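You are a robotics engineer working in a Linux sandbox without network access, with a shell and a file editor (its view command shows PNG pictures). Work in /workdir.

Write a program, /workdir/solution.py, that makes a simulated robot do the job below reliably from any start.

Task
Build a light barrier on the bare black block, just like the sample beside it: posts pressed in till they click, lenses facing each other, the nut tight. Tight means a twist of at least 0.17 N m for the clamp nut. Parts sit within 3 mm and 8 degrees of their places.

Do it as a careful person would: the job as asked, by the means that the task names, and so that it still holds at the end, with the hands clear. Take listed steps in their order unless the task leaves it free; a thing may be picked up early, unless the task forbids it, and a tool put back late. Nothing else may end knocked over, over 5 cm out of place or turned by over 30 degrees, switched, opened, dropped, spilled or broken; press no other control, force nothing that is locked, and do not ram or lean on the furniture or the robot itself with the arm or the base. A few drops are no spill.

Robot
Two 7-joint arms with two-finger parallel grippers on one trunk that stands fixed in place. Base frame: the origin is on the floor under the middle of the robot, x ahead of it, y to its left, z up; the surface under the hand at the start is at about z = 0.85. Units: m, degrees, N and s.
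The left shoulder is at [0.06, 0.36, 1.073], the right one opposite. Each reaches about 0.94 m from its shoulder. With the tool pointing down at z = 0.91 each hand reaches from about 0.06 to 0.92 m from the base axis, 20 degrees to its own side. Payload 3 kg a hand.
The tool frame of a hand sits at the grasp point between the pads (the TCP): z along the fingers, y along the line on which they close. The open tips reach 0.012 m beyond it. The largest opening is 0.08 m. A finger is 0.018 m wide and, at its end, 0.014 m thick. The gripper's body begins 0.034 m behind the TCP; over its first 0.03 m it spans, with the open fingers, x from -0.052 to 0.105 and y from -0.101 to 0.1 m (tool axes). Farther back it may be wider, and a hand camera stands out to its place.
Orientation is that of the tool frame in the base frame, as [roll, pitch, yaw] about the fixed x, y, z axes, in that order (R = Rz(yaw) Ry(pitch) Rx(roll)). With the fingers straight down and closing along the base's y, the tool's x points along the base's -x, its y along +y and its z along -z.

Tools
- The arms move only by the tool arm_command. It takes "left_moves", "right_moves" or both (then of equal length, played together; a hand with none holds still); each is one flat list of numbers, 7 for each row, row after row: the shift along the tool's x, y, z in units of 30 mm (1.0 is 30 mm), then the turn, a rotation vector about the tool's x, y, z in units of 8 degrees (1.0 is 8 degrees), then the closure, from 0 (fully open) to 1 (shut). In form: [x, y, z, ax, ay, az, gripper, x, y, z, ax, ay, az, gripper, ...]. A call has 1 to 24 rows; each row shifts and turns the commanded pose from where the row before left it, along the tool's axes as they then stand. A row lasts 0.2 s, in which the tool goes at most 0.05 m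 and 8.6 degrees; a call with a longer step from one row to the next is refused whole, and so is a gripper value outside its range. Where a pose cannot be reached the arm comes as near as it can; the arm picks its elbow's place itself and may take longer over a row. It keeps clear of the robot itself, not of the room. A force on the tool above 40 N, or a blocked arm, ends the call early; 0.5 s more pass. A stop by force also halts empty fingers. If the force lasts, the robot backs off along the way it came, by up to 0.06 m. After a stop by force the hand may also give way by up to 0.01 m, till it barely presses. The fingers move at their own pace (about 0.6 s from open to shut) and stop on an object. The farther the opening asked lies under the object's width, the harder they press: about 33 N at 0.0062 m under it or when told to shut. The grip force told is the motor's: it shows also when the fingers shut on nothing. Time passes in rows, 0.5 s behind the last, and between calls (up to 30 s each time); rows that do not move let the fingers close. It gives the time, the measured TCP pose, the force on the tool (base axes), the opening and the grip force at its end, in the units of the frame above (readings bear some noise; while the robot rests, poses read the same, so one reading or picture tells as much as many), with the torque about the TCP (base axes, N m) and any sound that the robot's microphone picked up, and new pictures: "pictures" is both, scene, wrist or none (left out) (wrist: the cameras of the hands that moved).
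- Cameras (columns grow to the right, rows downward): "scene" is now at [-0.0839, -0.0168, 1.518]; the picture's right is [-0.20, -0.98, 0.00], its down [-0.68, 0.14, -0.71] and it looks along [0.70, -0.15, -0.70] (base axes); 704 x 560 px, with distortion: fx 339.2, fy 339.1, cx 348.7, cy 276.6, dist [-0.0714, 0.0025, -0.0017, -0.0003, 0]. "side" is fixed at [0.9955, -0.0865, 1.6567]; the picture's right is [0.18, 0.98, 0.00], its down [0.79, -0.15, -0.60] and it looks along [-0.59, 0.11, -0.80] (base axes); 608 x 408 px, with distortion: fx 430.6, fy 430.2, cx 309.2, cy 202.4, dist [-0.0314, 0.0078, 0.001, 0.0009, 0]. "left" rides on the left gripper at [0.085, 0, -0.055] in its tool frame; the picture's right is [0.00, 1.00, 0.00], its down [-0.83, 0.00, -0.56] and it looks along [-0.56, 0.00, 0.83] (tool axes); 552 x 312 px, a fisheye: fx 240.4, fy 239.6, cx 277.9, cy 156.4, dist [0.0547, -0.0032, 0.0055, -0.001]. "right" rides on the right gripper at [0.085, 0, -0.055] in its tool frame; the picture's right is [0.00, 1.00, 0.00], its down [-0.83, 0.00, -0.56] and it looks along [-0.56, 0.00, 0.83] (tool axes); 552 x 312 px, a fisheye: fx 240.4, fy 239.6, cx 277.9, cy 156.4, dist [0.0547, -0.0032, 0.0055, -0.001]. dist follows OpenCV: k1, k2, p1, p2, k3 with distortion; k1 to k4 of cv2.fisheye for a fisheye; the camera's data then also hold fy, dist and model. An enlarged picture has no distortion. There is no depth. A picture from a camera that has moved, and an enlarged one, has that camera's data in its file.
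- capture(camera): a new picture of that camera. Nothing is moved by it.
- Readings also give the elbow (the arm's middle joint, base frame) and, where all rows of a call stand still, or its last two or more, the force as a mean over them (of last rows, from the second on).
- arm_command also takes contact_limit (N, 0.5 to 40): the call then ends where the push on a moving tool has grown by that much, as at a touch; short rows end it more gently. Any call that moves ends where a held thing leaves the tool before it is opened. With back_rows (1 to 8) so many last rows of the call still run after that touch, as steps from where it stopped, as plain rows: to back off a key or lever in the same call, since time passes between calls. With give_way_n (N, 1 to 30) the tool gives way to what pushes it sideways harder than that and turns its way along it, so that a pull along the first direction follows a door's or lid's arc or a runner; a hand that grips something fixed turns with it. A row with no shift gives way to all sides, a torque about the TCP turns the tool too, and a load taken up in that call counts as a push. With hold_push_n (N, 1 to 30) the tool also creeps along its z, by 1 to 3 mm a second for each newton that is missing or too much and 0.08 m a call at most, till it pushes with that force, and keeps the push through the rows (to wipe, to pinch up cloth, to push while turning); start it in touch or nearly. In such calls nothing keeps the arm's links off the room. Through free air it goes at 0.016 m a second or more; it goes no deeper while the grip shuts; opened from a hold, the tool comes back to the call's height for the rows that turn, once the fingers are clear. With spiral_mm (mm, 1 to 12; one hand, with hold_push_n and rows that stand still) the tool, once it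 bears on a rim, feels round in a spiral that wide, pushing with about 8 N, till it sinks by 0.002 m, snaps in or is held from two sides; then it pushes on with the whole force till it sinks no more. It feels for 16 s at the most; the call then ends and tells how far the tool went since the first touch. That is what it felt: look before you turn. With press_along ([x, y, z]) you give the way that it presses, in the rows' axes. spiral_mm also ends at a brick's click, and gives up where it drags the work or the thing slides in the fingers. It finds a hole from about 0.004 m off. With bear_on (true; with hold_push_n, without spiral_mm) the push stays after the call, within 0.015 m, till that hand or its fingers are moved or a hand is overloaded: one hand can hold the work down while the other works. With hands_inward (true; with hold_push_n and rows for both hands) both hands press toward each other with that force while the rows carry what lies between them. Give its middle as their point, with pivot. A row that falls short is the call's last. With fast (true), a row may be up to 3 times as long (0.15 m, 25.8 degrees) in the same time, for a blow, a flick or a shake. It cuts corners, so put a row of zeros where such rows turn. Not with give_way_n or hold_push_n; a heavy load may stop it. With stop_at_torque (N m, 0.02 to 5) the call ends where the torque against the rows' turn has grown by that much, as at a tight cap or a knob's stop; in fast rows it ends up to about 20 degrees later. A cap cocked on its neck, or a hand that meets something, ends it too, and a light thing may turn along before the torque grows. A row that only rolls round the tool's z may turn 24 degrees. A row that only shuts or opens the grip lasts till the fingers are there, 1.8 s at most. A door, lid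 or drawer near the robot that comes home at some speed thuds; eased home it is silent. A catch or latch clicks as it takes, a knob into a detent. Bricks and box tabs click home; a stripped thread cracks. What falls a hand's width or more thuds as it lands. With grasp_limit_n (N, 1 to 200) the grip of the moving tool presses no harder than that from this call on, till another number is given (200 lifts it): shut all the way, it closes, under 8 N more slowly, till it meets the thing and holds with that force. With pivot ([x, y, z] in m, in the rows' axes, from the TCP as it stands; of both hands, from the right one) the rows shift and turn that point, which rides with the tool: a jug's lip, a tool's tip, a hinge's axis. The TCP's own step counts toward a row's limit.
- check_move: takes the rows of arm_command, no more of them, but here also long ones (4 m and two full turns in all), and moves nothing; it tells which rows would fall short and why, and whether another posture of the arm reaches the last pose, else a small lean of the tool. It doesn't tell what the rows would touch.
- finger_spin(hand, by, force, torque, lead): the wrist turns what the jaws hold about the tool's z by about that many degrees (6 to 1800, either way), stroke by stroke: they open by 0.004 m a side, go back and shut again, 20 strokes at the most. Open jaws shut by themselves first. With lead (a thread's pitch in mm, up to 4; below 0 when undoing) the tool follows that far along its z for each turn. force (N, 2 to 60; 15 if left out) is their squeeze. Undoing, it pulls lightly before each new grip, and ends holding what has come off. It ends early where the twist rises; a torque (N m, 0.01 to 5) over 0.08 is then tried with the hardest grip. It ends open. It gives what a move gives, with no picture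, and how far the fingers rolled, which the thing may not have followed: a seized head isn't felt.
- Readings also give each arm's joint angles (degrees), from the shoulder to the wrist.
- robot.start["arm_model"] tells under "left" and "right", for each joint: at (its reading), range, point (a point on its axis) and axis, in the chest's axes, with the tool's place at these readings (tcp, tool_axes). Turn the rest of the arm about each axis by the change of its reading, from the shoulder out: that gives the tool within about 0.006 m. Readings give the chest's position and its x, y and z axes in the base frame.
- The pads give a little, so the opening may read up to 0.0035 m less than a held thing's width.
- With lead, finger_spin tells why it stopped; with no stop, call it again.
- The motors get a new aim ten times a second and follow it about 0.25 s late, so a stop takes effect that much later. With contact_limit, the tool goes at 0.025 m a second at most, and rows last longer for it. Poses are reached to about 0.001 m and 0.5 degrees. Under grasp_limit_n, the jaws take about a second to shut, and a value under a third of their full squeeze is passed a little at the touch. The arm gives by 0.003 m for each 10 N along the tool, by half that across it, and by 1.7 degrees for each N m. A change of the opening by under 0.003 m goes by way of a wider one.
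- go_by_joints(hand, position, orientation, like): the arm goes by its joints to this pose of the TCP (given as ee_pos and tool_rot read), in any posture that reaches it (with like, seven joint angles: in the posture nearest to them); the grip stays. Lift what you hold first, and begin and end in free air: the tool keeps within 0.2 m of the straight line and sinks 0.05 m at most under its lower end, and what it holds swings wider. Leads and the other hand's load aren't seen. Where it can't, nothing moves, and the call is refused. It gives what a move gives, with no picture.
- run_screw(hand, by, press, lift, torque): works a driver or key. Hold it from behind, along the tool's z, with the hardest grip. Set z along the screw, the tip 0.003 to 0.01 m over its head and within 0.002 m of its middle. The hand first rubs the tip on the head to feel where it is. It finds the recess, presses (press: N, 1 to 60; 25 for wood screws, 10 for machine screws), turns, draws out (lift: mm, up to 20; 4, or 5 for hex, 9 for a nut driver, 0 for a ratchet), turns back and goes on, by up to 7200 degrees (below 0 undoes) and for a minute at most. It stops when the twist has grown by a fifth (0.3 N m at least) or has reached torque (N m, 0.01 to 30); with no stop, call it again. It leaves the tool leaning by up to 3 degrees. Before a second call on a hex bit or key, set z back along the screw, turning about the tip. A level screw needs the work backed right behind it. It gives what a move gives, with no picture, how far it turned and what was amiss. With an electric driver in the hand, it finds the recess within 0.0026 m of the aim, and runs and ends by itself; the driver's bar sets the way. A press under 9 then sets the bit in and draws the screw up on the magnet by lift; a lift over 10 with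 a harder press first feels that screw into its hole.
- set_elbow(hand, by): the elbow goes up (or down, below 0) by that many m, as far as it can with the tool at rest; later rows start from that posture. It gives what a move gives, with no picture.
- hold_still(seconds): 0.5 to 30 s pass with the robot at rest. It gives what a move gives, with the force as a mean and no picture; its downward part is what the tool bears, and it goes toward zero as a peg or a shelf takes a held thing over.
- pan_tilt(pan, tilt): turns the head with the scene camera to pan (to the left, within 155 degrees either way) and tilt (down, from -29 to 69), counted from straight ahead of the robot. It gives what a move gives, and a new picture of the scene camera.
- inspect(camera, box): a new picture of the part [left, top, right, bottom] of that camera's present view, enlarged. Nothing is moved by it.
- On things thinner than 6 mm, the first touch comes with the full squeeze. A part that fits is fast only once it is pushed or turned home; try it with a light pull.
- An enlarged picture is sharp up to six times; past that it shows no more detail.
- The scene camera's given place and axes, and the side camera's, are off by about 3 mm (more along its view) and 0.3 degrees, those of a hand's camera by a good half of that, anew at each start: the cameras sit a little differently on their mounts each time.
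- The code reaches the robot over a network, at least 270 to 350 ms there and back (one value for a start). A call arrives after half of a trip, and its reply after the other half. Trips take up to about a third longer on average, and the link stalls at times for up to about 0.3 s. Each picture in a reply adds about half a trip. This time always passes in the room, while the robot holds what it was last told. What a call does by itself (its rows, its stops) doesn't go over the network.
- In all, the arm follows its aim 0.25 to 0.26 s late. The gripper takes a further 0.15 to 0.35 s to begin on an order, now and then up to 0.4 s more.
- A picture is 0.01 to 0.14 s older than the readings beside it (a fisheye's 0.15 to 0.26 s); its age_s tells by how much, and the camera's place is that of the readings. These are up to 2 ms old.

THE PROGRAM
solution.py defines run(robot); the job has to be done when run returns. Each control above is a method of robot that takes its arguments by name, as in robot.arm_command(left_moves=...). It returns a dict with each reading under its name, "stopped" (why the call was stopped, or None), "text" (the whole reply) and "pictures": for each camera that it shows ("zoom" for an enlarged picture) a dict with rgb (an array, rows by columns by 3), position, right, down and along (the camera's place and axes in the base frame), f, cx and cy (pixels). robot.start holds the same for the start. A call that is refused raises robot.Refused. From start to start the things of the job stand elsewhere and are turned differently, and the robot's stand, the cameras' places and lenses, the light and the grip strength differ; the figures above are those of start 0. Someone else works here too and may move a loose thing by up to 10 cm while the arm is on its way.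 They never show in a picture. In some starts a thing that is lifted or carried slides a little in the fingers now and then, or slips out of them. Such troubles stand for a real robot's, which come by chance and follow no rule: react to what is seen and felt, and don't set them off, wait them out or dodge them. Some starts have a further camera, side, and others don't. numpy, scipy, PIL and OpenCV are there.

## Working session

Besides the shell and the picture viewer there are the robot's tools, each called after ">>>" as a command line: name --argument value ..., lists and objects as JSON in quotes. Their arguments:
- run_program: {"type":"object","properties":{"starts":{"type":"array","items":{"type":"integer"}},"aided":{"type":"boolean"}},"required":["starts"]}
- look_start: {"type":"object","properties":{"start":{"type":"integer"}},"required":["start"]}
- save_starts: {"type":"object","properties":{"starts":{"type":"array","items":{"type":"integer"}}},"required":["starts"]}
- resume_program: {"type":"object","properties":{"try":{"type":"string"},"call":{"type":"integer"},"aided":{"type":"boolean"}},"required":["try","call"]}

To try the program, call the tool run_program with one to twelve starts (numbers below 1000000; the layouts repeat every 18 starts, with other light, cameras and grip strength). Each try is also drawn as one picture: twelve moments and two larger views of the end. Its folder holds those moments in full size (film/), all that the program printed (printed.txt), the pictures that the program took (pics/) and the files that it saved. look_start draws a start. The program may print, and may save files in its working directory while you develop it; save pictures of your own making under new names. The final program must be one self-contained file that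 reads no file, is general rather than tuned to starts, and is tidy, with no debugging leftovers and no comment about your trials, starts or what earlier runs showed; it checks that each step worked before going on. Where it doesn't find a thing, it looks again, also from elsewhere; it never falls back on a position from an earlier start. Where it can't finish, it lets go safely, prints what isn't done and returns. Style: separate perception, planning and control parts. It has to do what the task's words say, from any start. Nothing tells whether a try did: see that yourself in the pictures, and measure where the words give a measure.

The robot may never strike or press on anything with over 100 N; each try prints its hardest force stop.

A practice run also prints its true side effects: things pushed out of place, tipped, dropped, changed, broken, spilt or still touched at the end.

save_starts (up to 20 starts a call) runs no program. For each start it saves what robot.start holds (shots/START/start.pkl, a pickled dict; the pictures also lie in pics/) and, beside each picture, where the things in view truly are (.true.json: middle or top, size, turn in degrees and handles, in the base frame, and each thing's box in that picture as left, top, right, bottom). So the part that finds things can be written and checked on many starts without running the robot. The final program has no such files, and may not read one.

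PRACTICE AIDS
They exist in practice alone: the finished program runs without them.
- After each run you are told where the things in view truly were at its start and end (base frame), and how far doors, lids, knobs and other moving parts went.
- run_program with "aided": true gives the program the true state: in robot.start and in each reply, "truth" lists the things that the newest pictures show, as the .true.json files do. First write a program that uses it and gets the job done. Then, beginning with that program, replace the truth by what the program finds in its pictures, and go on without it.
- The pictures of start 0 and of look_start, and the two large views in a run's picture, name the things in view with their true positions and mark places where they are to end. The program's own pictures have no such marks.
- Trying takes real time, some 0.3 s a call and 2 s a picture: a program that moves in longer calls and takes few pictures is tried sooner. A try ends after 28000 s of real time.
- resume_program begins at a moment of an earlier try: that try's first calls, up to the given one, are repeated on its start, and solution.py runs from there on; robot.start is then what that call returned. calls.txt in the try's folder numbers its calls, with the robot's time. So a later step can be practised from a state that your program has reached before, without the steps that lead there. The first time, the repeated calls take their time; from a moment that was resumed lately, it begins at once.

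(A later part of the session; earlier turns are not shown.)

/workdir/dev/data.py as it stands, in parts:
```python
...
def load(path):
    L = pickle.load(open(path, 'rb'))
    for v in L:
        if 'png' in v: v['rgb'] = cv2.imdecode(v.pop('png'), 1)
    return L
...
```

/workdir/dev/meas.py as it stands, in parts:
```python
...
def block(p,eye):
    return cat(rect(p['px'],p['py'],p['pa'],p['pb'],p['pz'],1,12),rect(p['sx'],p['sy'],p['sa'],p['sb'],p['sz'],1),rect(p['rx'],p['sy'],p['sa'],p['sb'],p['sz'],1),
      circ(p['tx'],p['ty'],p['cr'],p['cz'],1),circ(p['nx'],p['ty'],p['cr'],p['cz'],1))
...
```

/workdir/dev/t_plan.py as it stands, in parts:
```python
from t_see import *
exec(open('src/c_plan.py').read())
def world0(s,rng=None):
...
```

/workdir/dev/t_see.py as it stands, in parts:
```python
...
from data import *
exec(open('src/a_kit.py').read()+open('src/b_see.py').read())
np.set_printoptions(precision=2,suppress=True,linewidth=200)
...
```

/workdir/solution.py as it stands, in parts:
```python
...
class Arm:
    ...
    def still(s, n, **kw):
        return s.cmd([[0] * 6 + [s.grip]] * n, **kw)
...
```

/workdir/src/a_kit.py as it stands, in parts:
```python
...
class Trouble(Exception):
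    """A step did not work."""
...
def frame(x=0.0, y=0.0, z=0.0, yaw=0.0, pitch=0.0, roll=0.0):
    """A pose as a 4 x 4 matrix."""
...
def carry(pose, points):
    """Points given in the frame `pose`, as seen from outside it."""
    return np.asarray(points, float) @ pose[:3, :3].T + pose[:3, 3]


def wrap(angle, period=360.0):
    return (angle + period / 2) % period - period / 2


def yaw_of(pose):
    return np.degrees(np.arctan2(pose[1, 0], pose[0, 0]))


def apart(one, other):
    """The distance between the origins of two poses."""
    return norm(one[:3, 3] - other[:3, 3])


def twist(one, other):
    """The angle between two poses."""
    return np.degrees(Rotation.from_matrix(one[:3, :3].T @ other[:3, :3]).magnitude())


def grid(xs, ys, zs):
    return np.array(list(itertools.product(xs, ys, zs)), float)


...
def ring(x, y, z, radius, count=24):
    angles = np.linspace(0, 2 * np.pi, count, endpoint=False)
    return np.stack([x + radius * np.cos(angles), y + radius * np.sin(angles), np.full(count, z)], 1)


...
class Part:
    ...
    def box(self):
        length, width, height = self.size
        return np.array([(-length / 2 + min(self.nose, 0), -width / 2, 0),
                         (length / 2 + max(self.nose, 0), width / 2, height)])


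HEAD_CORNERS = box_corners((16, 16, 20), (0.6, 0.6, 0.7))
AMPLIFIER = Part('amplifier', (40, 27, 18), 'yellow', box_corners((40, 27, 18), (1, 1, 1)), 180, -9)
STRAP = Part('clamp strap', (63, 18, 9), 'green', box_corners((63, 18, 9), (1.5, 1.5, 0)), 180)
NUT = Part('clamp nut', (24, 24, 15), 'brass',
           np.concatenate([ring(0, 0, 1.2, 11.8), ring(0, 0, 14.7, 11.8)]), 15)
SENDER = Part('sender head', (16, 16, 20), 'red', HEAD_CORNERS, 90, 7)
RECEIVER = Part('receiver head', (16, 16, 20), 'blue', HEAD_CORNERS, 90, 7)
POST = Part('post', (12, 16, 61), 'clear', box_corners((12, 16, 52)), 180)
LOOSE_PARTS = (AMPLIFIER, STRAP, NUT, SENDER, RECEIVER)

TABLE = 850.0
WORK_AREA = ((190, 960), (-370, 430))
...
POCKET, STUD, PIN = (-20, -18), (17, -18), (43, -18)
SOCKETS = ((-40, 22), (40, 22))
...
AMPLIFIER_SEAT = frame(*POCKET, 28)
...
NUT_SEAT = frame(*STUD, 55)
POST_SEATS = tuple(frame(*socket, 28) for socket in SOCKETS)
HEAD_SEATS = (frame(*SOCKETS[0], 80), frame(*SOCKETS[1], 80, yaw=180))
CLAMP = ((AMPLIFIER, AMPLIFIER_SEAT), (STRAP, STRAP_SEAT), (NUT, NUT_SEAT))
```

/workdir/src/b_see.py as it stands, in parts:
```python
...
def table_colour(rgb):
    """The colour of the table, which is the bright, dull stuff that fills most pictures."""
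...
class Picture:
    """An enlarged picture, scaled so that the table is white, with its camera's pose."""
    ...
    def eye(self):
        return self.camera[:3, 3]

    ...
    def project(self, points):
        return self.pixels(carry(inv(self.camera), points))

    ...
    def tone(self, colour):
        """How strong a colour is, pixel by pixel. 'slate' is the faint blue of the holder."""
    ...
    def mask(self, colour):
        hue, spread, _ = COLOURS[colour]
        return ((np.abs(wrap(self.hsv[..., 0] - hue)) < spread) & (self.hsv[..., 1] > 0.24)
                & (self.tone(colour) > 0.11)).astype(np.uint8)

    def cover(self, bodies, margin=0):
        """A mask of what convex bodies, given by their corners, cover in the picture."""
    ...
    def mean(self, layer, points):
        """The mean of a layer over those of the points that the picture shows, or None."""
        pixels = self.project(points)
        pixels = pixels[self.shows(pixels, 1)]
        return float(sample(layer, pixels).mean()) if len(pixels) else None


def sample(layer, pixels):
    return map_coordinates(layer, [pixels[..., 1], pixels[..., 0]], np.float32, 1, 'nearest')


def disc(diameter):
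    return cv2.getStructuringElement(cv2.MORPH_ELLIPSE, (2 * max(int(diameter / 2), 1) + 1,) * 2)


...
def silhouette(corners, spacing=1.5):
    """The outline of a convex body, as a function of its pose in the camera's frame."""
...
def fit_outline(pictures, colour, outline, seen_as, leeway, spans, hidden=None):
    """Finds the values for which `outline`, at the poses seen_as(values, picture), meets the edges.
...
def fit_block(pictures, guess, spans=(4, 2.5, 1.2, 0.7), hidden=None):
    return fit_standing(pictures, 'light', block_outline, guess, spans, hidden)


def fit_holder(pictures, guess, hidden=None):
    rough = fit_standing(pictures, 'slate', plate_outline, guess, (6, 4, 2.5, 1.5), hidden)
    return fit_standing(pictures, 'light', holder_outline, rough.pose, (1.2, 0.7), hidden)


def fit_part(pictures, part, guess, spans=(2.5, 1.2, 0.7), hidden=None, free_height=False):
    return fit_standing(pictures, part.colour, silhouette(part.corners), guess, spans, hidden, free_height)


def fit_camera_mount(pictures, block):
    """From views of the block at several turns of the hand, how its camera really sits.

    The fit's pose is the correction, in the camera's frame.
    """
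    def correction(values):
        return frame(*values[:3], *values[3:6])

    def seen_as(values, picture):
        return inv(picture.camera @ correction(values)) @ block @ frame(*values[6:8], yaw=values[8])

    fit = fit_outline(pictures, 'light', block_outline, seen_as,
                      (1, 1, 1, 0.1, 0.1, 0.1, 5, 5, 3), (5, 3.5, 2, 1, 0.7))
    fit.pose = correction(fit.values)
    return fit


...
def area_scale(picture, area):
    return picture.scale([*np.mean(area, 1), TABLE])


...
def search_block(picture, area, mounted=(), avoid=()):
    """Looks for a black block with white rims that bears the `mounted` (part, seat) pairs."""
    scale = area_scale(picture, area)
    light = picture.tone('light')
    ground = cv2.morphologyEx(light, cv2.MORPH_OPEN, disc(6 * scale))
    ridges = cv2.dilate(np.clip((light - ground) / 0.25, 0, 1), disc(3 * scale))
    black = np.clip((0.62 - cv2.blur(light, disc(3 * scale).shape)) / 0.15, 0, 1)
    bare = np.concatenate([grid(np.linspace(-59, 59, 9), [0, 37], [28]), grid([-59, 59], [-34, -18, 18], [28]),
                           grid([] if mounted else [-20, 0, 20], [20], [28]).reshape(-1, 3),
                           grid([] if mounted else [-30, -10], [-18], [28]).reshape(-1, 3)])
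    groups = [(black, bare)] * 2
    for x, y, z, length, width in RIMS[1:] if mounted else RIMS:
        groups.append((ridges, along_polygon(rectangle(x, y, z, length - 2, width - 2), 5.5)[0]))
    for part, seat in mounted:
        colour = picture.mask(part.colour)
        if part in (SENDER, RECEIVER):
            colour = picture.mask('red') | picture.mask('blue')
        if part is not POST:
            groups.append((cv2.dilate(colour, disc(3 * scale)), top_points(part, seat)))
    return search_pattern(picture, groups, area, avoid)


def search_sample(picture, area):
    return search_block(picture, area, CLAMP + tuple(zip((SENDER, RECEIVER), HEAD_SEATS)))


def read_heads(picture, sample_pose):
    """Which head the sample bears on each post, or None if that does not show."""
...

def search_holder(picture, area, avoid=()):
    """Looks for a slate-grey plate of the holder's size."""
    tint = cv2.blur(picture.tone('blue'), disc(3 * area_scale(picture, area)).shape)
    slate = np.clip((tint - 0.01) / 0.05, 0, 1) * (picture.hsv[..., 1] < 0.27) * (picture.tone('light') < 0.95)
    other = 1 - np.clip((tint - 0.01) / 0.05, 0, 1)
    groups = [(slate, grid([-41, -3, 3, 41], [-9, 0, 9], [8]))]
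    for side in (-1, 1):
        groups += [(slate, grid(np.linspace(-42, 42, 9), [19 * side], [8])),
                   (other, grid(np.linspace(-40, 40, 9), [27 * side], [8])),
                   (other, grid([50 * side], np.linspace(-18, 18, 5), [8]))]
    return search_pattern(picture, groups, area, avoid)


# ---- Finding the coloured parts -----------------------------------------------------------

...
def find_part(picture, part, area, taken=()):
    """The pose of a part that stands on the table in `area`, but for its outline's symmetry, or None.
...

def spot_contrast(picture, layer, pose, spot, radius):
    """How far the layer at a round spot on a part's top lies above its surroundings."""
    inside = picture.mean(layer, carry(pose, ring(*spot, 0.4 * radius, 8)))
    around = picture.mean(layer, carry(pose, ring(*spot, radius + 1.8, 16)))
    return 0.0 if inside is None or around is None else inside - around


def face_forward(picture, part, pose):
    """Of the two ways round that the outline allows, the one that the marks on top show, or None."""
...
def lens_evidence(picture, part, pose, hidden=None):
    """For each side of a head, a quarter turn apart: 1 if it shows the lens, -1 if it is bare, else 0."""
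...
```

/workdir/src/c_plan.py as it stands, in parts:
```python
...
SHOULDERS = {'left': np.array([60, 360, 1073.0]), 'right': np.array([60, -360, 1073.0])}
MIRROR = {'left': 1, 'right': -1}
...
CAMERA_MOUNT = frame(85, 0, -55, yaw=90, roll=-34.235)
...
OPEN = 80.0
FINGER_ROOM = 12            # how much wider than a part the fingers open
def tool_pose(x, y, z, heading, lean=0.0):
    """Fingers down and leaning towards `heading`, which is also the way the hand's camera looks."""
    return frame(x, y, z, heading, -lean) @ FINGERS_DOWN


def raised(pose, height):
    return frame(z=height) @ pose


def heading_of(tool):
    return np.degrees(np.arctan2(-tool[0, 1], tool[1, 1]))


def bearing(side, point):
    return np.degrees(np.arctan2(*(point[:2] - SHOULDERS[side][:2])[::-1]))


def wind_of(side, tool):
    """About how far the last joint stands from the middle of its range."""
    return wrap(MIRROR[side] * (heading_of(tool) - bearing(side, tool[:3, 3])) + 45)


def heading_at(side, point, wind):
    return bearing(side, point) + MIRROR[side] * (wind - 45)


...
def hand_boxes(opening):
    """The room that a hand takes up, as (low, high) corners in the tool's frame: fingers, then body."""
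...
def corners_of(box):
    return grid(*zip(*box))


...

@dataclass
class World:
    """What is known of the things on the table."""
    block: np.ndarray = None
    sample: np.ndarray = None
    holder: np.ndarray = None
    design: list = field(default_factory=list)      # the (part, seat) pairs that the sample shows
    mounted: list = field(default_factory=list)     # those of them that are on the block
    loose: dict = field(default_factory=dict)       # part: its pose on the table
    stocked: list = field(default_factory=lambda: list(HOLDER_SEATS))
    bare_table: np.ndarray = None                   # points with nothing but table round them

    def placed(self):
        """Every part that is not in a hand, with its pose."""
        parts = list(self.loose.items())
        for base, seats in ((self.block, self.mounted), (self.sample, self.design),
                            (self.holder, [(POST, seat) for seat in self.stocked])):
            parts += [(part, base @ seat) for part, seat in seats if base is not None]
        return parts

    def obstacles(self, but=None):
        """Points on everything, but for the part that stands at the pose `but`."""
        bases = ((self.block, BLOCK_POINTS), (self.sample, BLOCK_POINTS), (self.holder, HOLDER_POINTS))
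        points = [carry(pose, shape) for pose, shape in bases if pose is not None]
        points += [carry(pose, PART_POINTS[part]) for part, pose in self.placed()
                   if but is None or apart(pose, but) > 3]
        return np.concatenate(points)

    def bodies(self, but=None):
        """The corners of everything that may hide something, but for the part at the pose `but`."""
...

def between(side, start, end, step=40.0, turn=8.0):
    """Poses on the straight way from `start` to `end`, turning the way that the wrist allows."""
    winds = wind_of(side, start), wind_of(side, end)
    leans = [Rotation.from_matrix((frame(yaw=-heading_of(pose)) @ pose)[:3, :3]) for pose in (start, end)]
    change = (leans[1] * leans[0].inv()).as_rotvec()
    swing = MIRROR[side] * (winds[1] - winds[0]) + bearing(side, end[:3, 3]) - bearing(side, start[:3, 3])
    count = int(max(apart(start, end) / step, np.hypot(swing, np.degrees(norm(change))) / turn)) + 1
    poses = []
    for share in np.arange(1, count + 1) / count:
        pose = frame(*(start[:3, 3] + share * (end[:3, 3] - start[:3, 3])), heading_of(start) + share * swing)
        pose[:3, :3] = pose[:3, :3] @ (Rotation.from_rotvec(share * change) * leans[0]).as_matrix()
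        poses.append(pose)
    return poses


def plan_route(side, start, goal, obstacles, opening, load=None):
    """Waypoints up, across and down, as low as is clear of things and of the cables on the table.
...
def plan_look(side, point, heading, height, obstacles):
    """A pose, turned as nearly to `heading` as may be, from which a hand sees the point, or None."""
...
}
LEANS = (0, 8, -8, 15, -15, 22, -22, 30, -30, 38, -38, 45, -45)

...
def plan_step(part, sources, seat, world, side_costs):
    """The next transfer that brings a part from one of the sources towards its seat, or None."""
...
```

```bash
cd /workdir && python3 - <<'E'
s=open('src/c_plan.py').read()
s=s.replace("LEANS = (0, 8, -8, 15, -15, 22, -22, 30, -30, 38, -38, 45, -45)","LEANS = (0, 8, -8, 15, -15, 22, -22, 29, -29, 35, -35, 43, -43)")
open('src/c_plan.py','w').write(s)

s=open('src/a_kit.py').read()
s=s.replace('''def grid(xs''','''def raised(pose, height):
    return frame(z=height) @ pose


def around(pose, radius):
    """The square of the table round a pose, as the ranges of x and y."""
    return tuple((at - radius, at + radius) for at in pose[:2, 3])


def grid(xs''')
s=s.replace('''                         (length / 2 + max(self.nose, 0), width / 2, height)])
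''','''                         (length / 2 + max(self.nose, 0), width / 2, height)])

    def middle(self, pose):
        return carry(pose, self.box.mean(0))

    def nearest_turn(self, pose, like):
        """Of the poses with the same outline, the one that is turned most nearly as `like`."""
        return pose @ frame(yaw=self.period * round((yaw_of(like) - yaw_of(pose)) / self.period))
''')
s=s.replace('''LOOSE_PARTS = (''','''HEADS = (SENDER, RECEIVER)
LOOSE_PARTS = (''')
s+='''
# How far above its seat each part begins to engage, and how far above it it comes to rest.
ENTRY = {AMPLIFIER: 6, STRAP: 22, NUT: 13, POST: 9, SENDER: 9, RECEIVER: 9}
THREAD_LENGTH = 6
'''
open('src/a_kit.py','w').write(s)
s=open('src/c_plan.py').read()
s=s.replace('''def raised(pose, height):
    return frame(z=height) @ pose


''','')
open('src/c_plan.py','w').write(s)

s=open('src/b_see.py').read()
s=s.replace("(SENDER, RECEIVER)","HEADS")
s=s.replace('''def sample(layer, pixels):''','''class Camera:
    """Takes enlarged pictures, and keeps what has been learnt of the camera's errors."""

    def __init__(self, robot, name):
        self.robot, self.name = robot, name
        self.full_view = robot.start['pictures'][name]
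        self.whites = []
        self.shift = np.zeros(3)        # from its given place to its true one
        self.correction = np.eye(4)     # of its given pose, in its own frame

    @staticmethod
    def given_pose(data):
        pose = frame(*1000 * np.array(data['position']))
        pose[:3, :3] = Rotation.from_matrix(np.transpose([data['right'], data['down'], data['along']])).as_matrix()
        return pose

    def enlarge(self, low, high, shows_table):
        limits = self.full_view['rgb'].shape[1::-1]
        box = [int(edge) for corner in (low, high) for edge in np.clip(corner, 0, limits)]
        data = self.robot.inspect(camera=self.name, box=box)['pictures']['zoom']
        if shows_table or not self.whites:
            self.whites.append(table_colour(data['rgb']))
        pose = frame(*self.shift) @ self.given_pose(data) @ self.correction
        return Picture(data, pose, np.median(self.whites, 0))

    def overview(self, area):
        """A picture of an area of the table from a camera that stands still."""
        view = self.full_view
        corners = carry(inv(self.given_pose(view)), grid(*area, (TABLE, TABLE + 60)))
        pixels = view['f'] * corners[:, :2] / corners[:, 2:] + [view['cx'], view['cy']]
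        return self.enlarge(pixels.min(0), pixels.max(0), True)

    def close_up(self, point, radius):
        """A picture round a point, given in its own frame, from a hand's fisheye camera."""
        view = self.full_view
        size = np.array(view['rgb'].shape[1::-1])
        aside = max(norm(point[:2]), 1e-6)
        angle = np.arctan2(aside, point[2])
        middle = view['f'] * angle * (1 + 0.05 * angle ** 2) * point[:2] / aside + [view['cx'], view['cy']]
        half = np.clip(view['f'] * np.arctan(radius / norm(point)), 46, size[1] / 2)
        middle = np.clip(middle, half, size - half)
        return self.enlarge(middle - half, middle + half, radius >= 60)


def sample(layer, pixels):''')
s=s.replace('''def fit_camera_mount(pictures, block):
''','''def fit_held(picture, part, tool, guess, spans=(5, 3, 1.5, 0.7)):
    """Fits the pose of a part in the tool's frame. Between the pads it can only slide and swing."""
    def pose(values):
        return frame(*values[:3], *values[3:]) @ guess

    fit = fit_outline([picture], part.colour, silhouette(part.corners),
                      lambda values, picture: inv(picture.camera) @ tool @ pose(values),
                      (2, 0.4, 2, 0.5, 4, 0.5), spans)
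    fit.pose = pose(fit.values)
    return fit


def fit_camera_mount(pictures, block, hidden=None):
''')
s=s.replace("(1, 1, 1, 0.1, 0.1, 0.1, 5, 5, 3), (5, 3.5, 2, 1, 0.7))","(1, 1, 1, 0.1, 0.1, 0.1, 5, 5, 3), (5, 3.5, 2, 1, 0.7), hidden)")
s=s.replace('''def search_holder(''','''def read_sample(picture, rough):
    """The sample's exact pose and its (part, seat) pairs in the order of building, or None."""
    heads = read_heads(picture, rough)
    if heads is None:
        return None
    fits = [fit_part([picture], head, rough @ seat, (5, 2.5, 1.2, 0.7)) for head, seat in zip(heads, HEAD_SEATS)]
    first, second = (fit.pose[:2, 3] for fit in fits)
    pose = frame(*(first + second) / 2, TABLE, np.degrees(np.arctan2(*(second - first)[::-1]))) @ frame(y=-SOCKETS[0][1])
    amplifier = face_forward(picture, AMPLIFIER, pose @ AMPLIFIER_SEAT)
    if amplifier is None or min(fit.share for fit in fits) < 0.4 or abs(norm(second - first) - 80) > 3:
        return None
    return pose, [(AMPLIFIER, inv(pose) @ amplifier), *CLAMP[1:], *zip((POST, POST), POST_SEATS), *zip(heads, HEAD_SEATS)]


def search_holder(''')
s=s.replace('''# ---- Finding the coloured parts''','''def find_bare_table(picture, things, movable):
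    """Points among the `things` with plain table round them, once the `movable` bodies are gone."""
    hull = cv2.convexHull(np.float32([pose[:2, 3] for pose in things]))
    spots = grid(*(np.arange(*span, 12) for span in WORK_AREA), [TABLE])
    spots = spots[[cv2.pointPolygonTest(hull, tuple(spot[:2]), True) > -30 for spot in spots]]
    scale = area_scale(picture, WORK_AREA)
    light = cv2.morphologyEx(picture.tone('light'), cv2.MORPH_CLOSE, disc(9 * scale))
    plain = (light > 0.55) & (picture.mask('yellow') == 0) | (picture.cover(movable, 12 * scale) > 0)
    surroundings = np.concatenate([ring(0, 0, 0, radius) for radius in (8, 17, 26, 35)])
    return spots[sample(plain.astype(np.float32), picture.project(spots[:, None] + surroundings)).mean(1) > 0.97]


# ---- Finding the coloured parts''')
s=s.replace('''def spot_contrast(''','''def measure_part(picture, part, guess, reach, taken=()):
    """The exact pose of a part that stands within `reach` of the guess, or None."""
    rough = find_part(picture, part, around(guess, reach), taken)
    if rough is None:
        return None
    fit = fit_part([picture], part, rough)
    if part is NUT:
        return frame(*fit.pose[:3, 3], yaw_of(guess)) if fit.share > 0.35 else None
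    return part.nearest_turn(fit.pose, guess) if fit.share > 0.45 else None


def spot_contrast(''')
open('src/b_see.py','w').write(s)
E
cat > src/d_control.py <<'E'


# ======================================================================================
# Control
# ======================================================================================

class Hand:
    """One arm with its gripper and its camera."""

    def __init__(self, robot, side):
        self.robot, self.side = robot, side
        self.camera = Camera(robot, side)
        self.calibrated = False
        self.read(robot.start)
        self.aim = self.pose        # the commanded pose, from which the rows count
        self.opening = OPEN         # the commanded opening
        self.load = None            # the part in the fingers and its pose in the tool's frame
        self.camera.shift = (self.pose @ CAMERA_MOUNT - Camera.given_pose(self.camera.full_view))[:3, 3]

    def read(self, reply):
        self.pose = frame(*1000 * np.array(reply[f'{self.side}_ee_pos']), *reply[f'{self.side}_tool_rot'][::-1])
        self.width = 1000 * reply[f'{self.side}_grip_width']
        self.force = np.array(reply[f'{self.side}_ft_force'])
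        self.report = reply['text']

    def follow(self, poses, **options):
        """Plays a row for each pose. Returns whether they all ran without a stop."""
        for first in range(0, len(poses), 24):
            rows = []
            for pose in poses[first:first + 24]:
                step = inv(self.aim) @ pose
                turn = Rotation.from_matrix(step[:3, :3]).as_rotvec(degrees=True)
                rows += [*step[:3, 3] / 30, *turn / 8, 1 - self.opening / OPEN]
                self.aim = pose
            reply = self.robot.arm_command(**{f'{self.side}_moves': [round(float(value), 5) for value in rows]}, **options)
            self.read(reply)
            astray = apart(self.aim, self.pose) > 8 or twist(self.aim, self.pose) > 4
            if reply['stopped'] or astray or 'hold_push_n' in options:
                self.aim = self.pose
            if reply['stopped']:
                return False
        return True

    def travel(self, goal, obstacles):
        """Goes to a pose over and clear of the obstacles."""
        poses = [self.aim]
        for corner in plan_route(self.side, self.aim, goal, obstacles, max(self.width, self.opening), self.load):
            if apart(poses[-1], corner) > 0.5 or twist(poses[-1], corner) > 0.5:
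                poses += between(self.side, poses[-1], corner) + [corner]
        if not self.follow(poses[1:-1]) or apart(self.pose, goal) > 12:
            raise Trouble(f'the {self.side} hand did not get to where it should')

    def lower(self, goal):
        """Goes straight to a pose, feeling its way. Returns whether it got there without a touch."""
        return self.follow(between(self.side, self.aim, goal, 5), contact_limit=8)

    def rise(self, height):
        self.follow(between(self.side, self.aim, raised(self.aim, height), 15))

    def settle(self, goal, tolerance=0.4):
        """Works off the error that friction leaves in the joints."""
        for _ in range(5):
            miss = goal[:3, 3] - self.pose[:3, 3]
            askew = twist(goal, self.pose) > 0.6
            if norm(miss * [1, 1, 0.5]) < tolerance and not askew:
                return
            aim = frame(*miss) @ self.aim
            if askew:
                aim[:3, :3] = goal[:3, :3] @ self.pose[:3, :3].T @ aim[:3, :3]
            self.follow(between(self.side, self.aim, aim, 5))

    def open(self, opening):
        self.opening = min(opening, OPEN)
        self.load = None
        self.follow([self.aim])

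    def shut(self, force=200):
        self.opening = 0
        self.follow([self.aim], grasp_limit_n=force)

    def press(self, force, spiral=None):
        """Presses straight down, on request feeling round for a hole. Returns whether something snapped."""
        options = {'spiral_mm': spiral} if spiral else {}
        self.follow([self.aim] * 5, hold_push_n=force, press_along=[float(-up) for up in self.aim[2, :3]], **options)
        return 'snap' in self.report or 'click' in self.report

    def roll(self, angle, step, **options):
        """Turns clockwise about the fingers. Returns whether the whole turn ran without a stop."""
        angles = np.linspace(0, angle, int(np.ceil(abs(angle) / step)) + 1)[1:]
        return self.follow([self.aim @ frame(yaw=angle) for angle in angles], **options)

    def look(self, point, radius):
        return self.camera.close_up(carry(inv(self.pose @ CAMERA_MOUNT), point), radius)

    def bodies(self):
        """The corners of what hides things from the hand's camera: the fingers and their load."""
        bodies = [carry(self.pose, corners_of(box)) for box in hand_boxes(self.width)[:4]]
        if self.load and self.load[0] is not POST:
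            bodies.append(carry(self.pose @ self.load[1], corners_of(self.load[0].box)))
        return bodies
E
cat > src/e_job.py <<'E'


# ======================================================================================
# The job
# ======================================================================================

class Scout:
    """Moves the cameras about, and keeps the world up to date with what they see."""

    def __init__(self, robot, hands):
        self.robot, self.hands = robot, hands
        self.world = World()
        self.scene = Camera(robot, 'scene')
        self.fixed_cameras = [self.scene] + [Camera(robot, name) for name in robot.start['pictures'] if name == 'side']
        self.busy = None

    def park(self, hand):
        if apart(hand.aim, parking_pose(hand.side)) > 10:
            hand.travel(parking_pose(hand.side), self.world.obstacles())

    def call(self, side):
        """Makes way for a hand and returns it."""
        for hand in self.hands.values():
            if hand.side != side:
                self.park(hand)
        self.busy = side
        return self.hands[side]

    def ready(self, side):
        """As `call`, but with the hand's camera calibrated."""
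        hand = self.call(side)
        if not hand.calibrated:
            self.calibrate(hand)
        return hand

    def side_costs(self):
        """What it costs to use each hand: changing hands takes time, the first time most."""
        return {side: (side != self.busy) + (not hand.calibrated) for side, hand in self.hands.items()}

    def side_for(self, point):
        costs = self.side_costs()
        return min(costs, key=lambda side: costs[side] + max(norm(point - SHOULDERS[side]) - 720, 0) / 30)

    def view(self, hand, point, heading, height, radius):
        """A picture of a point from above, looking as nearly along `heading` as the arm can."""
        obstacles = self.world.obstacles()
        pose = plan_look(hand.side, point, heading, height, obstacles)
        if pose is None:
            raise Trouble(f'the {hand.side} hand cannot get a view')
        hand.travel(pose, obstacles)
        return hand.look(point, radius)

    def hidden(self, hand, picture, but=None):
        return picture.cover(hand.bodies() + self.world.bodies(but), 3).astype(np.float32)

    def overviews(self):
        """Pictures of the table, each from a new place or of a new piece of it."""
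        for hand in self.hands.values():
            self.park(hand)
        self.scene.full_view = self.robot.pan_tilt(pan=0, tilt=49)['pictures']['scene']
        for camera in self.fixed_cameras:
            for area in [WORK_AREA] + quarters(WORK_AREA):
                yield camera.overview(area)
        for turn in (0, -70):
            for area in quarters(WORK_AREA):
                middle = np.append(np.mean(area, 1), TABLE)
                hand = self.call('left' if middle[1] > 0 else 'right')
                yield self.view(hand, middle, bearing(hand.side, middle) + turn * MIRROR[hand.side], 230, 300)

    def survey(self, parts=LOOSE_PARTS):
        """Looks over the table till the block, the sample, the holder and these parts are all found."""
        world = self.world
        for picture in self.overviews():
            self.find_bases(picture)
            if world.sample is not None:
                self.note_parts(picture, [part for part in parts if part not in world.loose])
            bases = (world.sample, world.block, world.holder)
            if all(pose is not None for pose in bases) and all(part in world.loose for part in parts):
                return
        raise Trouble('some of the kit is nowhere to be seen')

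    def find_bases(self, picture):
        world = self.world

        def found(pose, score):
            return pose if score > 0.5 else None

        if world.sample is None:
            world.sample = found(*search_sample(picture, WORK_AREA))
        if world.sample is not None and world.block is None:
            world.block = found(*search_block(picture, WORK_AREA, world.mounted, [world.sample]))
        if world.block is not None and world.holder is None:
            world.holder = found(*search_holder(picture, WORK_AREA, [world.sample, world.block]))

    def note_parts(self, picture, parts):
        for part in parts:
            pose = find_part(picture, part, WORK_AREA, self.world.built_in())
            if pose is not None:
                self.world.loose[part] = pose

    def calibrate(self, hand):
        """Finds how the hand's camera sits, from three views of the block, and the block's exact pose."""
        world = self.world
        middle = carry(world.block, [0, 0, 35])
        winds = (-85, 5, 95) if wind_of(hand.side, hand.aim) < 0 else (95, 5, -85)
        pictures, hidden = [], []
        for wind, height in zip(winds, (95, 75, 115)):
            pictures.append(self.view(hand, middle, heading_at(hand.side, middle, wind), height, 90))
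            hidden.append(self.hidden(hand, pictures[-1]))
        rough, score = max((search_block(picture, around(world.block, 110), world.mounted, [world.sample])
                            for picture in pictures), key=lambda found: found[1])
        mount = fit_camera_mount(pictures, rough, hidden)
        if score < 0.4 or mount.share < 0.35:
            raise Trouble('the block does not show clearly')
        hand.camera.correction = hand.camera.correction @ mount.pose
        hand.calibrated = True
        for picture in pictures:
            picture.camera = picture.camera @ mount.pose
        world.block = fit_block(pictures, rough, hidden=hidden).pose

    def take_stock(self):
        """Finds the kit, and reads from the sample what is to be built."""
        world = self.world
        self.survey()
        overview = self.scene.overview(WORK_AREA)
        rough = fit_block([overview], world.block).pose
        things = [world.block, world.sample, world.holder, *world.loose.values()]
        world.bare_table = find_bare_table(overview, things, [carry(pose, part.corners) for part, pose in world.loose.items()])
        self.ready(self.side_for(world.sample[:3, 3]))
        if apart(rough, world.block) < 20:
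            self.scene.shift = world.block[:3, 3] - rough[:3, 3]
            world.shift_rough_places(self.scene.shift)
        self.examine_sample()
        self.examine_holder()

    def examine_sample(self):
        world = self.world
        hand = self.ready(self.side_for(world.sample[:3, 3]))
        for turn in (90, 40, 140, 0, 180):
            picture = self.view(hand, carry(world.sample, [0, 0, 70]), yaw_of(world.sample) + turn, 90, 100)
            reading = read_sample(picture, search_sample(picture, around(world.sample, 30))[0])
            if reading:
                world.sample, world.design = reading
                return
        raise Trouble('the sample does not show clearly')

    def examine_holder(self):
        world = self.world
        for turn in (0, -60, 60, 0):
            middle = carry(world.holder, [0, 0, 10])
            hand = self.ready(self.side_for(middle))
            picture = self.view(hand, middle, bearing(hand.side, middle) + turn, 110, 80)
            rough, score = search_holder(picture, around(world.holder, 30))
            fit = fit_holder([picture], POST.nearest_turn(rough, world.holder), [self.hidden(hand, picture)])
            if score > 0.45 and fit.share > 0.35:
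                world.holder = fit.pose
                return
            if turn:
                world.holder, before = None, world.holder
                self.survey([])
                world.holder = POST.nearest_turn(world.holder, before)
        raise Trouble('the post holder does not show clearly')

    def examine_block(self, hand):
        """Measures the block from where the hand is."""
        world = self.world
        picture = hand.look(carry(world.block, [0, 0, 35]), 80)
        fit = fit_block([picture], world.block, (3, 2, 1.2, 0.7), [self.hidden(hand, picture)])
        if fit.share < 0.35 or fit.matched < 25:
            raise Trouble('the block is not where it was')
        world.block = fit.pose

    def examine_part(self, part):
        """Measures a loose part from close by, and finds which way round it lies."""
        world = self.world
        evidence, heading = np.zeros(4), None
        for _ in range(7):
            if part not in world.loose:
                self.survey([part])
            expected = world.loose[part]
            middle = part.middle(expected)
            hand = self.ready(self.side_for(middle))
            heading = bearing(hand.side, middle) if heading is None else heading
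            picture = self.view(hand, middle, heading, 75, 60)
            pose = measure_part(picture, part, expected, 60, world.built_in())
            if pose is None:
                del world.loose[part]
                heading += 50
                continue
            world.loose[part] = pose
            if part in HEADS:
                if apart(pose, expected) > 3 or twist(pose, expected) > 8:
                    evidence[:] = 0
                evidence += lens_evidence(picture, part, pose, self.hidden(hand, picture, pose))
                lens_shows, rest_is_bare = (evidence > 0).sum() == 1, (evidence < 0).sum() == 3
                facing = pose @ frame(yaw=90 * evidence.argmax()) if lens_shows or rest_is_bare else None
                heading = plan_lens_view(hand, pose, evidence)
            else:
                facing = pose if part is NUT else face_forward(picture, part, pose)
                heading += 70
            if facing is not None:
                world.loose[part] = facing
                return facing
        raise Trouble(f'the {part.name} does not show clearly')


class Builder:
    """Takes the parts to the block, one after the other."""

    def __init__(self, robot):
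        self.hands = {side: Hand(robot, side) for side in SHOULDERS}
        self.scout = Scout(robot, self.hands)
        self.world = self.scout.world

    def build(self):
        self.scout.take_stock()
        for part, seat in self.world.design:
            self.persist(self.mount, part, seat)
            if part is NUT:
                self.persist(self.tighten)

    def persist(self, step, *arguments):
        for attempts_left in range(5, -1, -1):
            try:
                return step(*arguments)
            except Trouble as trouble:
                if not attempts_left:
                    raise
                print(f'Trying again: {trouble}.')
                self.let_go()

    def let_go(self):
        for hand in self.hands.values():
            if hand.load:
                raise Trouble('holding')
            if hand.pose[2, 3] < TABLE + 120:
                hand.open(hand.width + FINGER_ROOM * (hand.opening == 0))
                hand.rise(40)

    def mount(self, part, seat):
        world = self.world
        for _ in range(3):
            if part is POST:
                self.scout.examine_holder()
                sources = [world.holder @ stock for stock in world.stocked]
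            else:
                sources = [self.scout.examine_part(part)]
            transfer = plan_step(part, sources, world.block @ seat, world, self.scout.side_costs())
            if transfer is None:
                raise Trouble(f'there is no way to take the {part.name} to its seat')
            hand = self.scout.ready(transfer.side)
            self.pick(hand, part, transfer)
            if apart(transfer.target, world.block @ seat) < 10:
                self.insert(hand, part, seat @ frame(yaw=45 * round((yaw_of(transfer.target) - yaw_of(world.block @ seat)) / 45)))
                return
            self.set_down(hand, transfer.target)
        raise Trouble(f'the {part.name} cannot be held in a way that suits its seat')

    def pick(self, hand, part, transfer):
        world, grasp, source = self.world, transfer.grasp, transfer.source
        hand.opening = min(grasp.width + FINGER_ROOM, OPEN)
        hover = part.size[2] + 12 + 16 - grasp.in_part[2, 3]
        hand.travel(raised(source @ grasp.in_part, hover), world.obstacles())
        source = self.recheck(hand, part, source)
        if not hand.lower(source @ grasp.in_part):
            raise Trouble(f'the fingers met something on their way to the {part.name}')
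        source = self.recheck(hand, part, source)
        hand.settle(source @ grasp.in_part, 0.5)
        hand.shut()
        if not (grasp.width - 3 if grasp.square else part.size[1] - 3) < hand.width < grasp.width + 2:
            raise Trouble(f'the fingers did not close on the {part.name}')
        held = inv(hand.pose) @ source
        held[1, 3] = inv(grasp.in_part)[1, 3]
        hand.load = (part, held)
        world.take(part, source)
        self.check_load(hand)
        hand.rise(25)
        self.check_load(hand)

    def recheck(self, hand, part, source):
        """The pose of a part that the hand is about to take, if it has not been moved."""
        world = self.world
        if part is POST:
            picture = hand.look(carry(world.holder, [0, 0, 10]), 60)
            fit = fit_holder([picture], world.holder, [self.scout.hidden(hand, picture)])
            if fit.share < 0.3 or apart(fit.pose, world.holder) > 4:
                raise Trouble('the post holder is not where it was')
            source, world.holder = fit.pose @ inv(world.holder) @ source, fit.pose
            return source
        fit = fit_part([hand.look(part.middle(source), 45)], part, source)
        if fit.share < 0.35 or apart(fit.pose, source) > 4:
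            raise Trouble(f'the {part.name} is not where it was')
        world.loose[part] = frame(*fit.pose[:3, 3], yaw_of(source)) if part is NUT else fit.pose
        return world.loose[part]

    def check_load(self, hand):
        part, held = hand.load
        if hand.width < 5:
            hand.load = None
            raise Trouble(f'the {part.name} slipped out of the fingers')
        picture = hand.look(part.middle(hand.pose @ held), 0.5 * norm(part.size) + 8)
        if part is not POST:
            return fit_held(picture, part, hand.pose, held)

    def set_down(self, hand, spot):
        part, held = hand.load
        hand.travel(raised(spot, 15) @ inv(held), self.world.obstacles())
        self.check_load(hand)
        hand.lower(raised(spot, -5) @ inv(held))
        hand.open(hand.width + FINGER_ROOM)
        self.world.loose[part] = spot
        hand.rise(35)

    def insert(self, hand, part, seat):
        world = self.world
        rest = THREAD_LENGTH if part is NUT else 0

        def above(height):
            return raised(world.block @ seat, height) @ inv(hand.load[1])

        hand.travel(above(ENTRY[part] + 18), world.obstacles())
        for _ in range(3):
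            self.scout.examine_block(hand)
            self.check_load(hand)
            if hand.lower(above(ENTRY[part] + 2.5)):
                hand.settle(above(ENTRY[part] + 2.5))
                self.check_load(hand)
                snapped = hand.press(6, 2)
                if part is POST and not snapped:
                    snapped = hand.press(25)
                if abs(hand.pose[2, 3] - above(rest)[2, 3]) < 2:
                    break
            hand.rise(above(ENTRY[part] + 18)[2, 3] - hand.aim[2, 3])
        else:
            raise Trouble(f'the {part.name} does not go into its seat')
        hand.open(hand.width + FINGER_ROOM)
        world.mounted.append((part, seat))
        hand.rise(35)
        self.check_seated(hand, part, raised(seat, rest))

    def check_seated(self, hand, part, seat):
        pose = self.world.block @ seat
        picture = hand.look(part.middle(pose), 45)
        if part is not POST:
            return fit_part([picture], part, pose, hidden=[self.scout.hidden(hand, picture, pose)], free_height=True)

    def tighten(self):
        world = self.world
        stud = carry(world.block, [*STUD, 73])
        hand = self.scout.ready(self.scout.side_for(stud))
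        start = tool_pose(*stud, heading_at(hand.side, stud, 120 * MIRROR[hand.side]))
        hand.opening = 33
        hand.travel(raised(start, 25), world.obstacles())
        self.scout.examine_block(hand)
        start = frame(*(carry(world.block, [*STUD, 73]) - stud)) @ start
        hand.lower(start)
        for _ in range(16):
            hand.settle(start, 0.5)
            self.check_seated(hand, NUT, raised(NUT_SEAT, 3))
            hand.shut(8)
            free = hand.roll(240, 20, stop_at_torque=0.08)
            hand.open(33)
            hand.roll(-240 if free else -((heading_of(start) - heading_of(hand.aim)) % 360), 24)
            if not free:
                hand.settle(start, 0.5)
                hand.shut()
                if not hand.roll(48, 2, stop_at_torque=0.28):
                    break
                hand.open(33)
                hand.roll(-48, 24)
        for limit in (0.28, 0.28, 0.22):
            hand.open(33)
            hand.shut()
            hand.roll(20, 1, stop_at_torque=limit)
        hand.open(33)
        self.check_seated(hand, NUT, NUT_SEAT)
        hand.rise(35)


def run(robot):
    builder = Builder(robot)
    try:
        builder.build()
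        print('The light barrier is built.')
    except Trouble as trouble:
        print(f'Not finished: {trouble}.')
    for hand in builder.hands.values():
        builder.scout.park(hand)
E
python3 - <<'E'
s=open('/workdir/src/c_plan.py').read()
s=s.replace('''def heading_of(tool):''','''def parking_pose(side):
    return tool_pose(360, 430 * MIRROR[side], TABLE + 300, 0)


def quarters(area):
    """Four overlapping pieces of an area."""
    halves = [((low, low + 0.6 * (high - low)), (high - 0.6 * (high - low), high)) for low, high in area]
    return list(itertools.product(*halves))


def heading_of(tool):''')
s=s.replace('''        return np.concatenate(points)

''','''        return np.concatenate(points + [np.zeros((1, 3))])

''')
s=s.replace('''    design: list = field(default_factory=list)      # the (part, seat) pairs that the sample shows
''','''    design: list = field(default_factory=lambda: [*CLAMP, *zip(HEADS, HEAD_SEATS)])    # as the sample shows it
''')
s=s.replace('''

def between(''','''
    def built_in(self):
        """The corners of the parts on the sample and on the block."""
        return [carry(pose, part.corners) for part, pose in self.placed()
                if part is not POST and pose[2, 3] > TABLE + 10]

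    def take(self, part, pose):
        """Notes that the part at this pose is now in a hand."""
        if part is POST:
            self.stocked = [seat for seat in self.stocked if apart(self.holder @ seat, pose) > 10]
        else:
            del self.loose[part]

    def shift_rough_places(self, shift):
        """Corrects what has only been seen from afar."""
        self.sample, self.holder = frame(*shift) @ self.sample, frame(*shift) @ self.holder
        self.loose = {part: frame(*shift) @ pose for part, pose in self.loose.items()}
        self.bare_table = self.bare_table + shift


def between(''')
s=s.replace('''@dataclass
class Grasp:''','''def plan_lens_view(hand, head, evidence):
    """The heading from which the sides of a head that are still in doubt show best."""
    doubtful = [yaw_of(head) + 90 * quarter + 180 for quarter in range(4) if evidence[quarter] >= 0]

    def merit(wind):
        heading = heading_at(hand.side, head[:3, 3], wind)
        shown = sum(abs(wrap(heading - way)) < 50 for way in doubtful)
        return min(shown, max(len(doubtful) - 1, 1)) - abs(wind - wind_of(hand.side, hand.aim)) / 400

    return heading_at(hand.side, head[:3, 3], max(range(-130, 131, 5), key=merit))


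@dataclass
class Grasp:''')
open('/workdir/src/c_plan.py','w').write(s)
E
cat > dev/wrap.py <<'E'


# ---------------- dev only ----------------
import pickle, time, traceback
np.set_printoptions(precision=1, suppress=True, linewidth=200)
LOG, TEXT = [], []
TNAME = {AMPLIFIER: 'fibre amplifier', STRAP: 'clamp strap', NUT: 'clamp nut', SENDER: 'sender head', RECEIVER: 'receiver head', POST: 'acrylic post'}
class Rec:
    def __init__(s, robot):
        s._r = robot; s.start = robot.start; s.Refused = robot.Refused; s.truth = []; s.t = 0
        s._keep('start', {}, robot.start)
    def _keep(s, name, kw, r):
        s.t = r.get('t', s.t)
        if r.get('pictures'): s.truth = r.get('truth') or []
        if getattr(s._r, 'replay', False): return
        c = dict(r); c['pictures'] = {}
        for k, v in (r.get('pictures') or {}).items():
            v = dict(v); v['png'] = cv2.imencode('.png', v.pop('rgb'))[1]; c['pictures'][k] = v
        LOG.append((name, kw, c))
    def __getattr__(s, name):
        f = getattr(s._r, name)
        def g(**kw):
            r = f(**kw); s._keep(name, kw, r); s.n += 1
            extra = [l[:110] for l in r['text'].split('\n') if 'heard' in l]
            if name != 'inspect' and (r.get('stopped') or extra):
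                o = {k: v for k, v in kw.items() if 'moves' not in k and k != 'press_along'}
                say('   ', o, (r.get('stopped') or '')[:150], extra)
            return r
        return g
    n = 0
R = None
def say(*a): TEXT.append(f'{R.t:6.1f} #{R.n} ' + ' '.join(map(str, a)))
def terr(name, pose, mid, per=360):
    c = carry(pose, mid); ts = [t for t in R.truth if t['name'] == name and 'centre' in t]
    if not ts: return '?'
    t = min(ts, key=lambda t: norm(np.array(t['centre']) * 1e3 - c))
    return f"{c - np.array(t['centre']) * 1e3} {wrap(yaw_of(pose) - t.get('yaw', 0), per):.1f}" + (f" tilt {t['tilt']}" if t.get('tilt') else '')
def perr(part, pose):
    return terr(TNAME[part], pose, part.box.mean(0), 15 if part is NUT else 180 if part is POST else 360)
def hook(owner, name, after):
    get = (lambda: owner[name]) if isinstance(owner, dict) else (lambda: getattr(owner, name))
    try: f = get()
    except (KeyError, AttributeError): return
    def g(*a, **k):
        try: r = f(*a, **k)
        except Trouble as e:
            if not getattr(e, 'said', 0): say('TROUBLE', name, e); e.said = 1
            raise
        m = after(r, *a, **k)
        if m: say(name, m)
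        return r
    owner.__setitem__(name, g) if isinstance(owner, dict) else setattr(owner, name, g)
G = globals()
def berr(w): return terr('barrier block', w.block, [0, 0, 34])
def lean_of(T): return np.degrees(np.arcsin(np.clip(T[:3, 2] @ frame(yaw=heading_of(T))[:3, 0], -1, 1)))
hook(G, 'fit_camera_mount', lambda r, *a, **k: f'{np.round(r.values[:6] * [1, 1, 1, 10, 10, 10], 1)} {r.share:.2f}')
hook(G, 'fit_block', lambda r, *a, **k: f"{r.values} {r.share:.2f} n{r.matched} err {terr('barrier block', r.pose, [0, 0, 34])}")
hook(G, 'fit_holder', lambda r, *a, **k: f"{r.share:.2f} n{r.matched} err {terr('post holder', r.pose, [0, 0, 10], 180)}")
hook(G, 'fit_part', lambda r, p, part, *a, **k: f'{part.colour} {r.values} {r.share:.2f} err {perr(part, r.pose)}')
hook(G, 'lens_evidence', lambda r, *a, **k: str(r))
hook(G, 'plan_step', lambda r, part, src, seat, *a, **k: r and f'{part.name} {r.side} cost {r.cost:.1f} lean {lean_of(r.grasp.in_part):.0f} turn {heading_of(r.grasp.in_part):.0f} at {r.grasp.in_part[:3, 3]} {"RELAY" if apart(r.target, seat) > 10 else ""}')
hook(Scout, 'survey', lambda r, s, *a: ' '.join(f'{p.colour}{P[:2, 3]}' for p, P in s.world.loose.items()))
hook(Scout, 'take_stock', lambda r, s: f'shift {s.scene.shift} bare {len(s.world.bare_table)}')
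hook(Scout, 'examine_sample', lambda r, s: terr('sample barrier', s.world.sample, [0, 0, 50]))
for n in ('examine_part', 'examine_holder', 'examine_block', 'calibrate', 'view'): hook(Scout, n, lambda *a, **k: None)
hook(Builder, 'check_load', lambda r, s, h, *a, **k: h.load and f'w{h.width:.1f} ' + (f'{r.values} {r.share:.2f} ' if r else '') + f'true-off {perr(h.load[0], h.pose @ h.load[1])}')
for n in ('pick', 'insert', 'set_down', 'tighten', 'mount'): hook(Builder, n, lambda *a, **k: 'done')
hook(Hand, 'press', lambda r, h, *a, **k: f'{a} snap {r} z {(h.pose @ h.load[1])[2, 3] - TABLE if h.load else 0:.1f} F {h.force}')
hook(Hand, 'settle', lambda r, h, g, *a, **k: (apart(g, h.pose) > 1 or twist(g, h.pose) > 0.8) and f'left {h.pose[:3, 3] - g[:3, 3]} {twist(g, h.pose):.1f}')
hook(Hand, 'roll', lambda r, h, a, st, **k: k and f'{a:.0f} {r} wind {wind_of(h.side, h.pose):.0f} w{h.width:.1f} F {h.force} nut {[(t["centre"][2], t["yaw"]) for t in R.truth if t["name"] == "clamp nut"]}')
_run = run
_print = print
def print(*a): say('PRINT', *a); _print(*a)
def run(robot):
    global R
    R = Rec(robot)
    try: _run(R)
    except Exception:
        say(traceback.format_exc()); _print(traceback.format_exc()[-600:])
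    _print('t', R.t, 'calls', R.n)
    if not getattr(robot, 'replay', False):
        pickle.dump(LOG, open('rec.pkl', 'wb')); open('log.txt', 'w').write('\n'.join(TEXT) + '\n')
E
cat > mk.sh <<'E'
#!/bin/sh
cd /workdir; cat src/a_kit.py src/b_see.py src/c_plan.py src/d_control.py src/e_job.py > solution.py
[ "$1" = dev ] && cat dev/wrap.py >> solution.py
python3 -m py_compile solution.py && wc -l solution.py; rm -rf __pycache__
E
chmod +x mk.sh; ./mk.sh dev; python3 -m pyflakes solution.py 2>&1 | head; python3 -c "
import json;print([ (t['name'],t.get('centre'),t.get('size')) for t in json.load(open('/workdir/shots/0/pics/000_scene.true.json'))['things']])"
```

```text
1611 solution.py
python3.13: No module named pyflakes
[('barrier block', [0.491, 0.044, 0.884], [0.13, 0.08, 0.068]), ('sender head', [0.521, -0.072, 0.86], [0.023, 0.016, 0.02]), ('receiver head', [0.731, -0.104, 0.86], [0.023, 0.016, 0.02]), ('fibre amplifier', [0.297, 0.101, 0.859], [0.049, 0.027, 0.018]), ('clamp strap', [0.351, 0.044, 0.854], [0.063, 0.018, 0.009]), ('acrylic post', [0.607, -0.013, 0.888], [0.012, 0.016, 0.061]), ('acrylic post', [0.641, -0.046, 0.888], [0.012, 0.016, 0.061]), ('clamp nut', [0.453, -0.08, 0.857], [0.024, 0.024, 0.015]), ('controller power switch', [0.664, 0.382, 0.973], None), ('zero button', [0.732, 0.308, 0.959], None), ('bulb test button', [0.778, 0.262, 0.959], None), ('seat cable plug', [0.665, 0.266, 0.878], [0.016, 0.016, 0.054]), ('gate cable plug', [0.618, 0.314, 0.878], [0.016, 0.016, 0.054]), ('holder cable plug', [0.713, 0.218, 0.878], [0.016, 0.016, 0.054]), ('post holder', [0.624, -0.03, 0.86], [0.09, 0.044, 0.02]), ('sample barrier', [0.389, 0.215, 0.9], [0.13, 0.08, 0.1])]
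```

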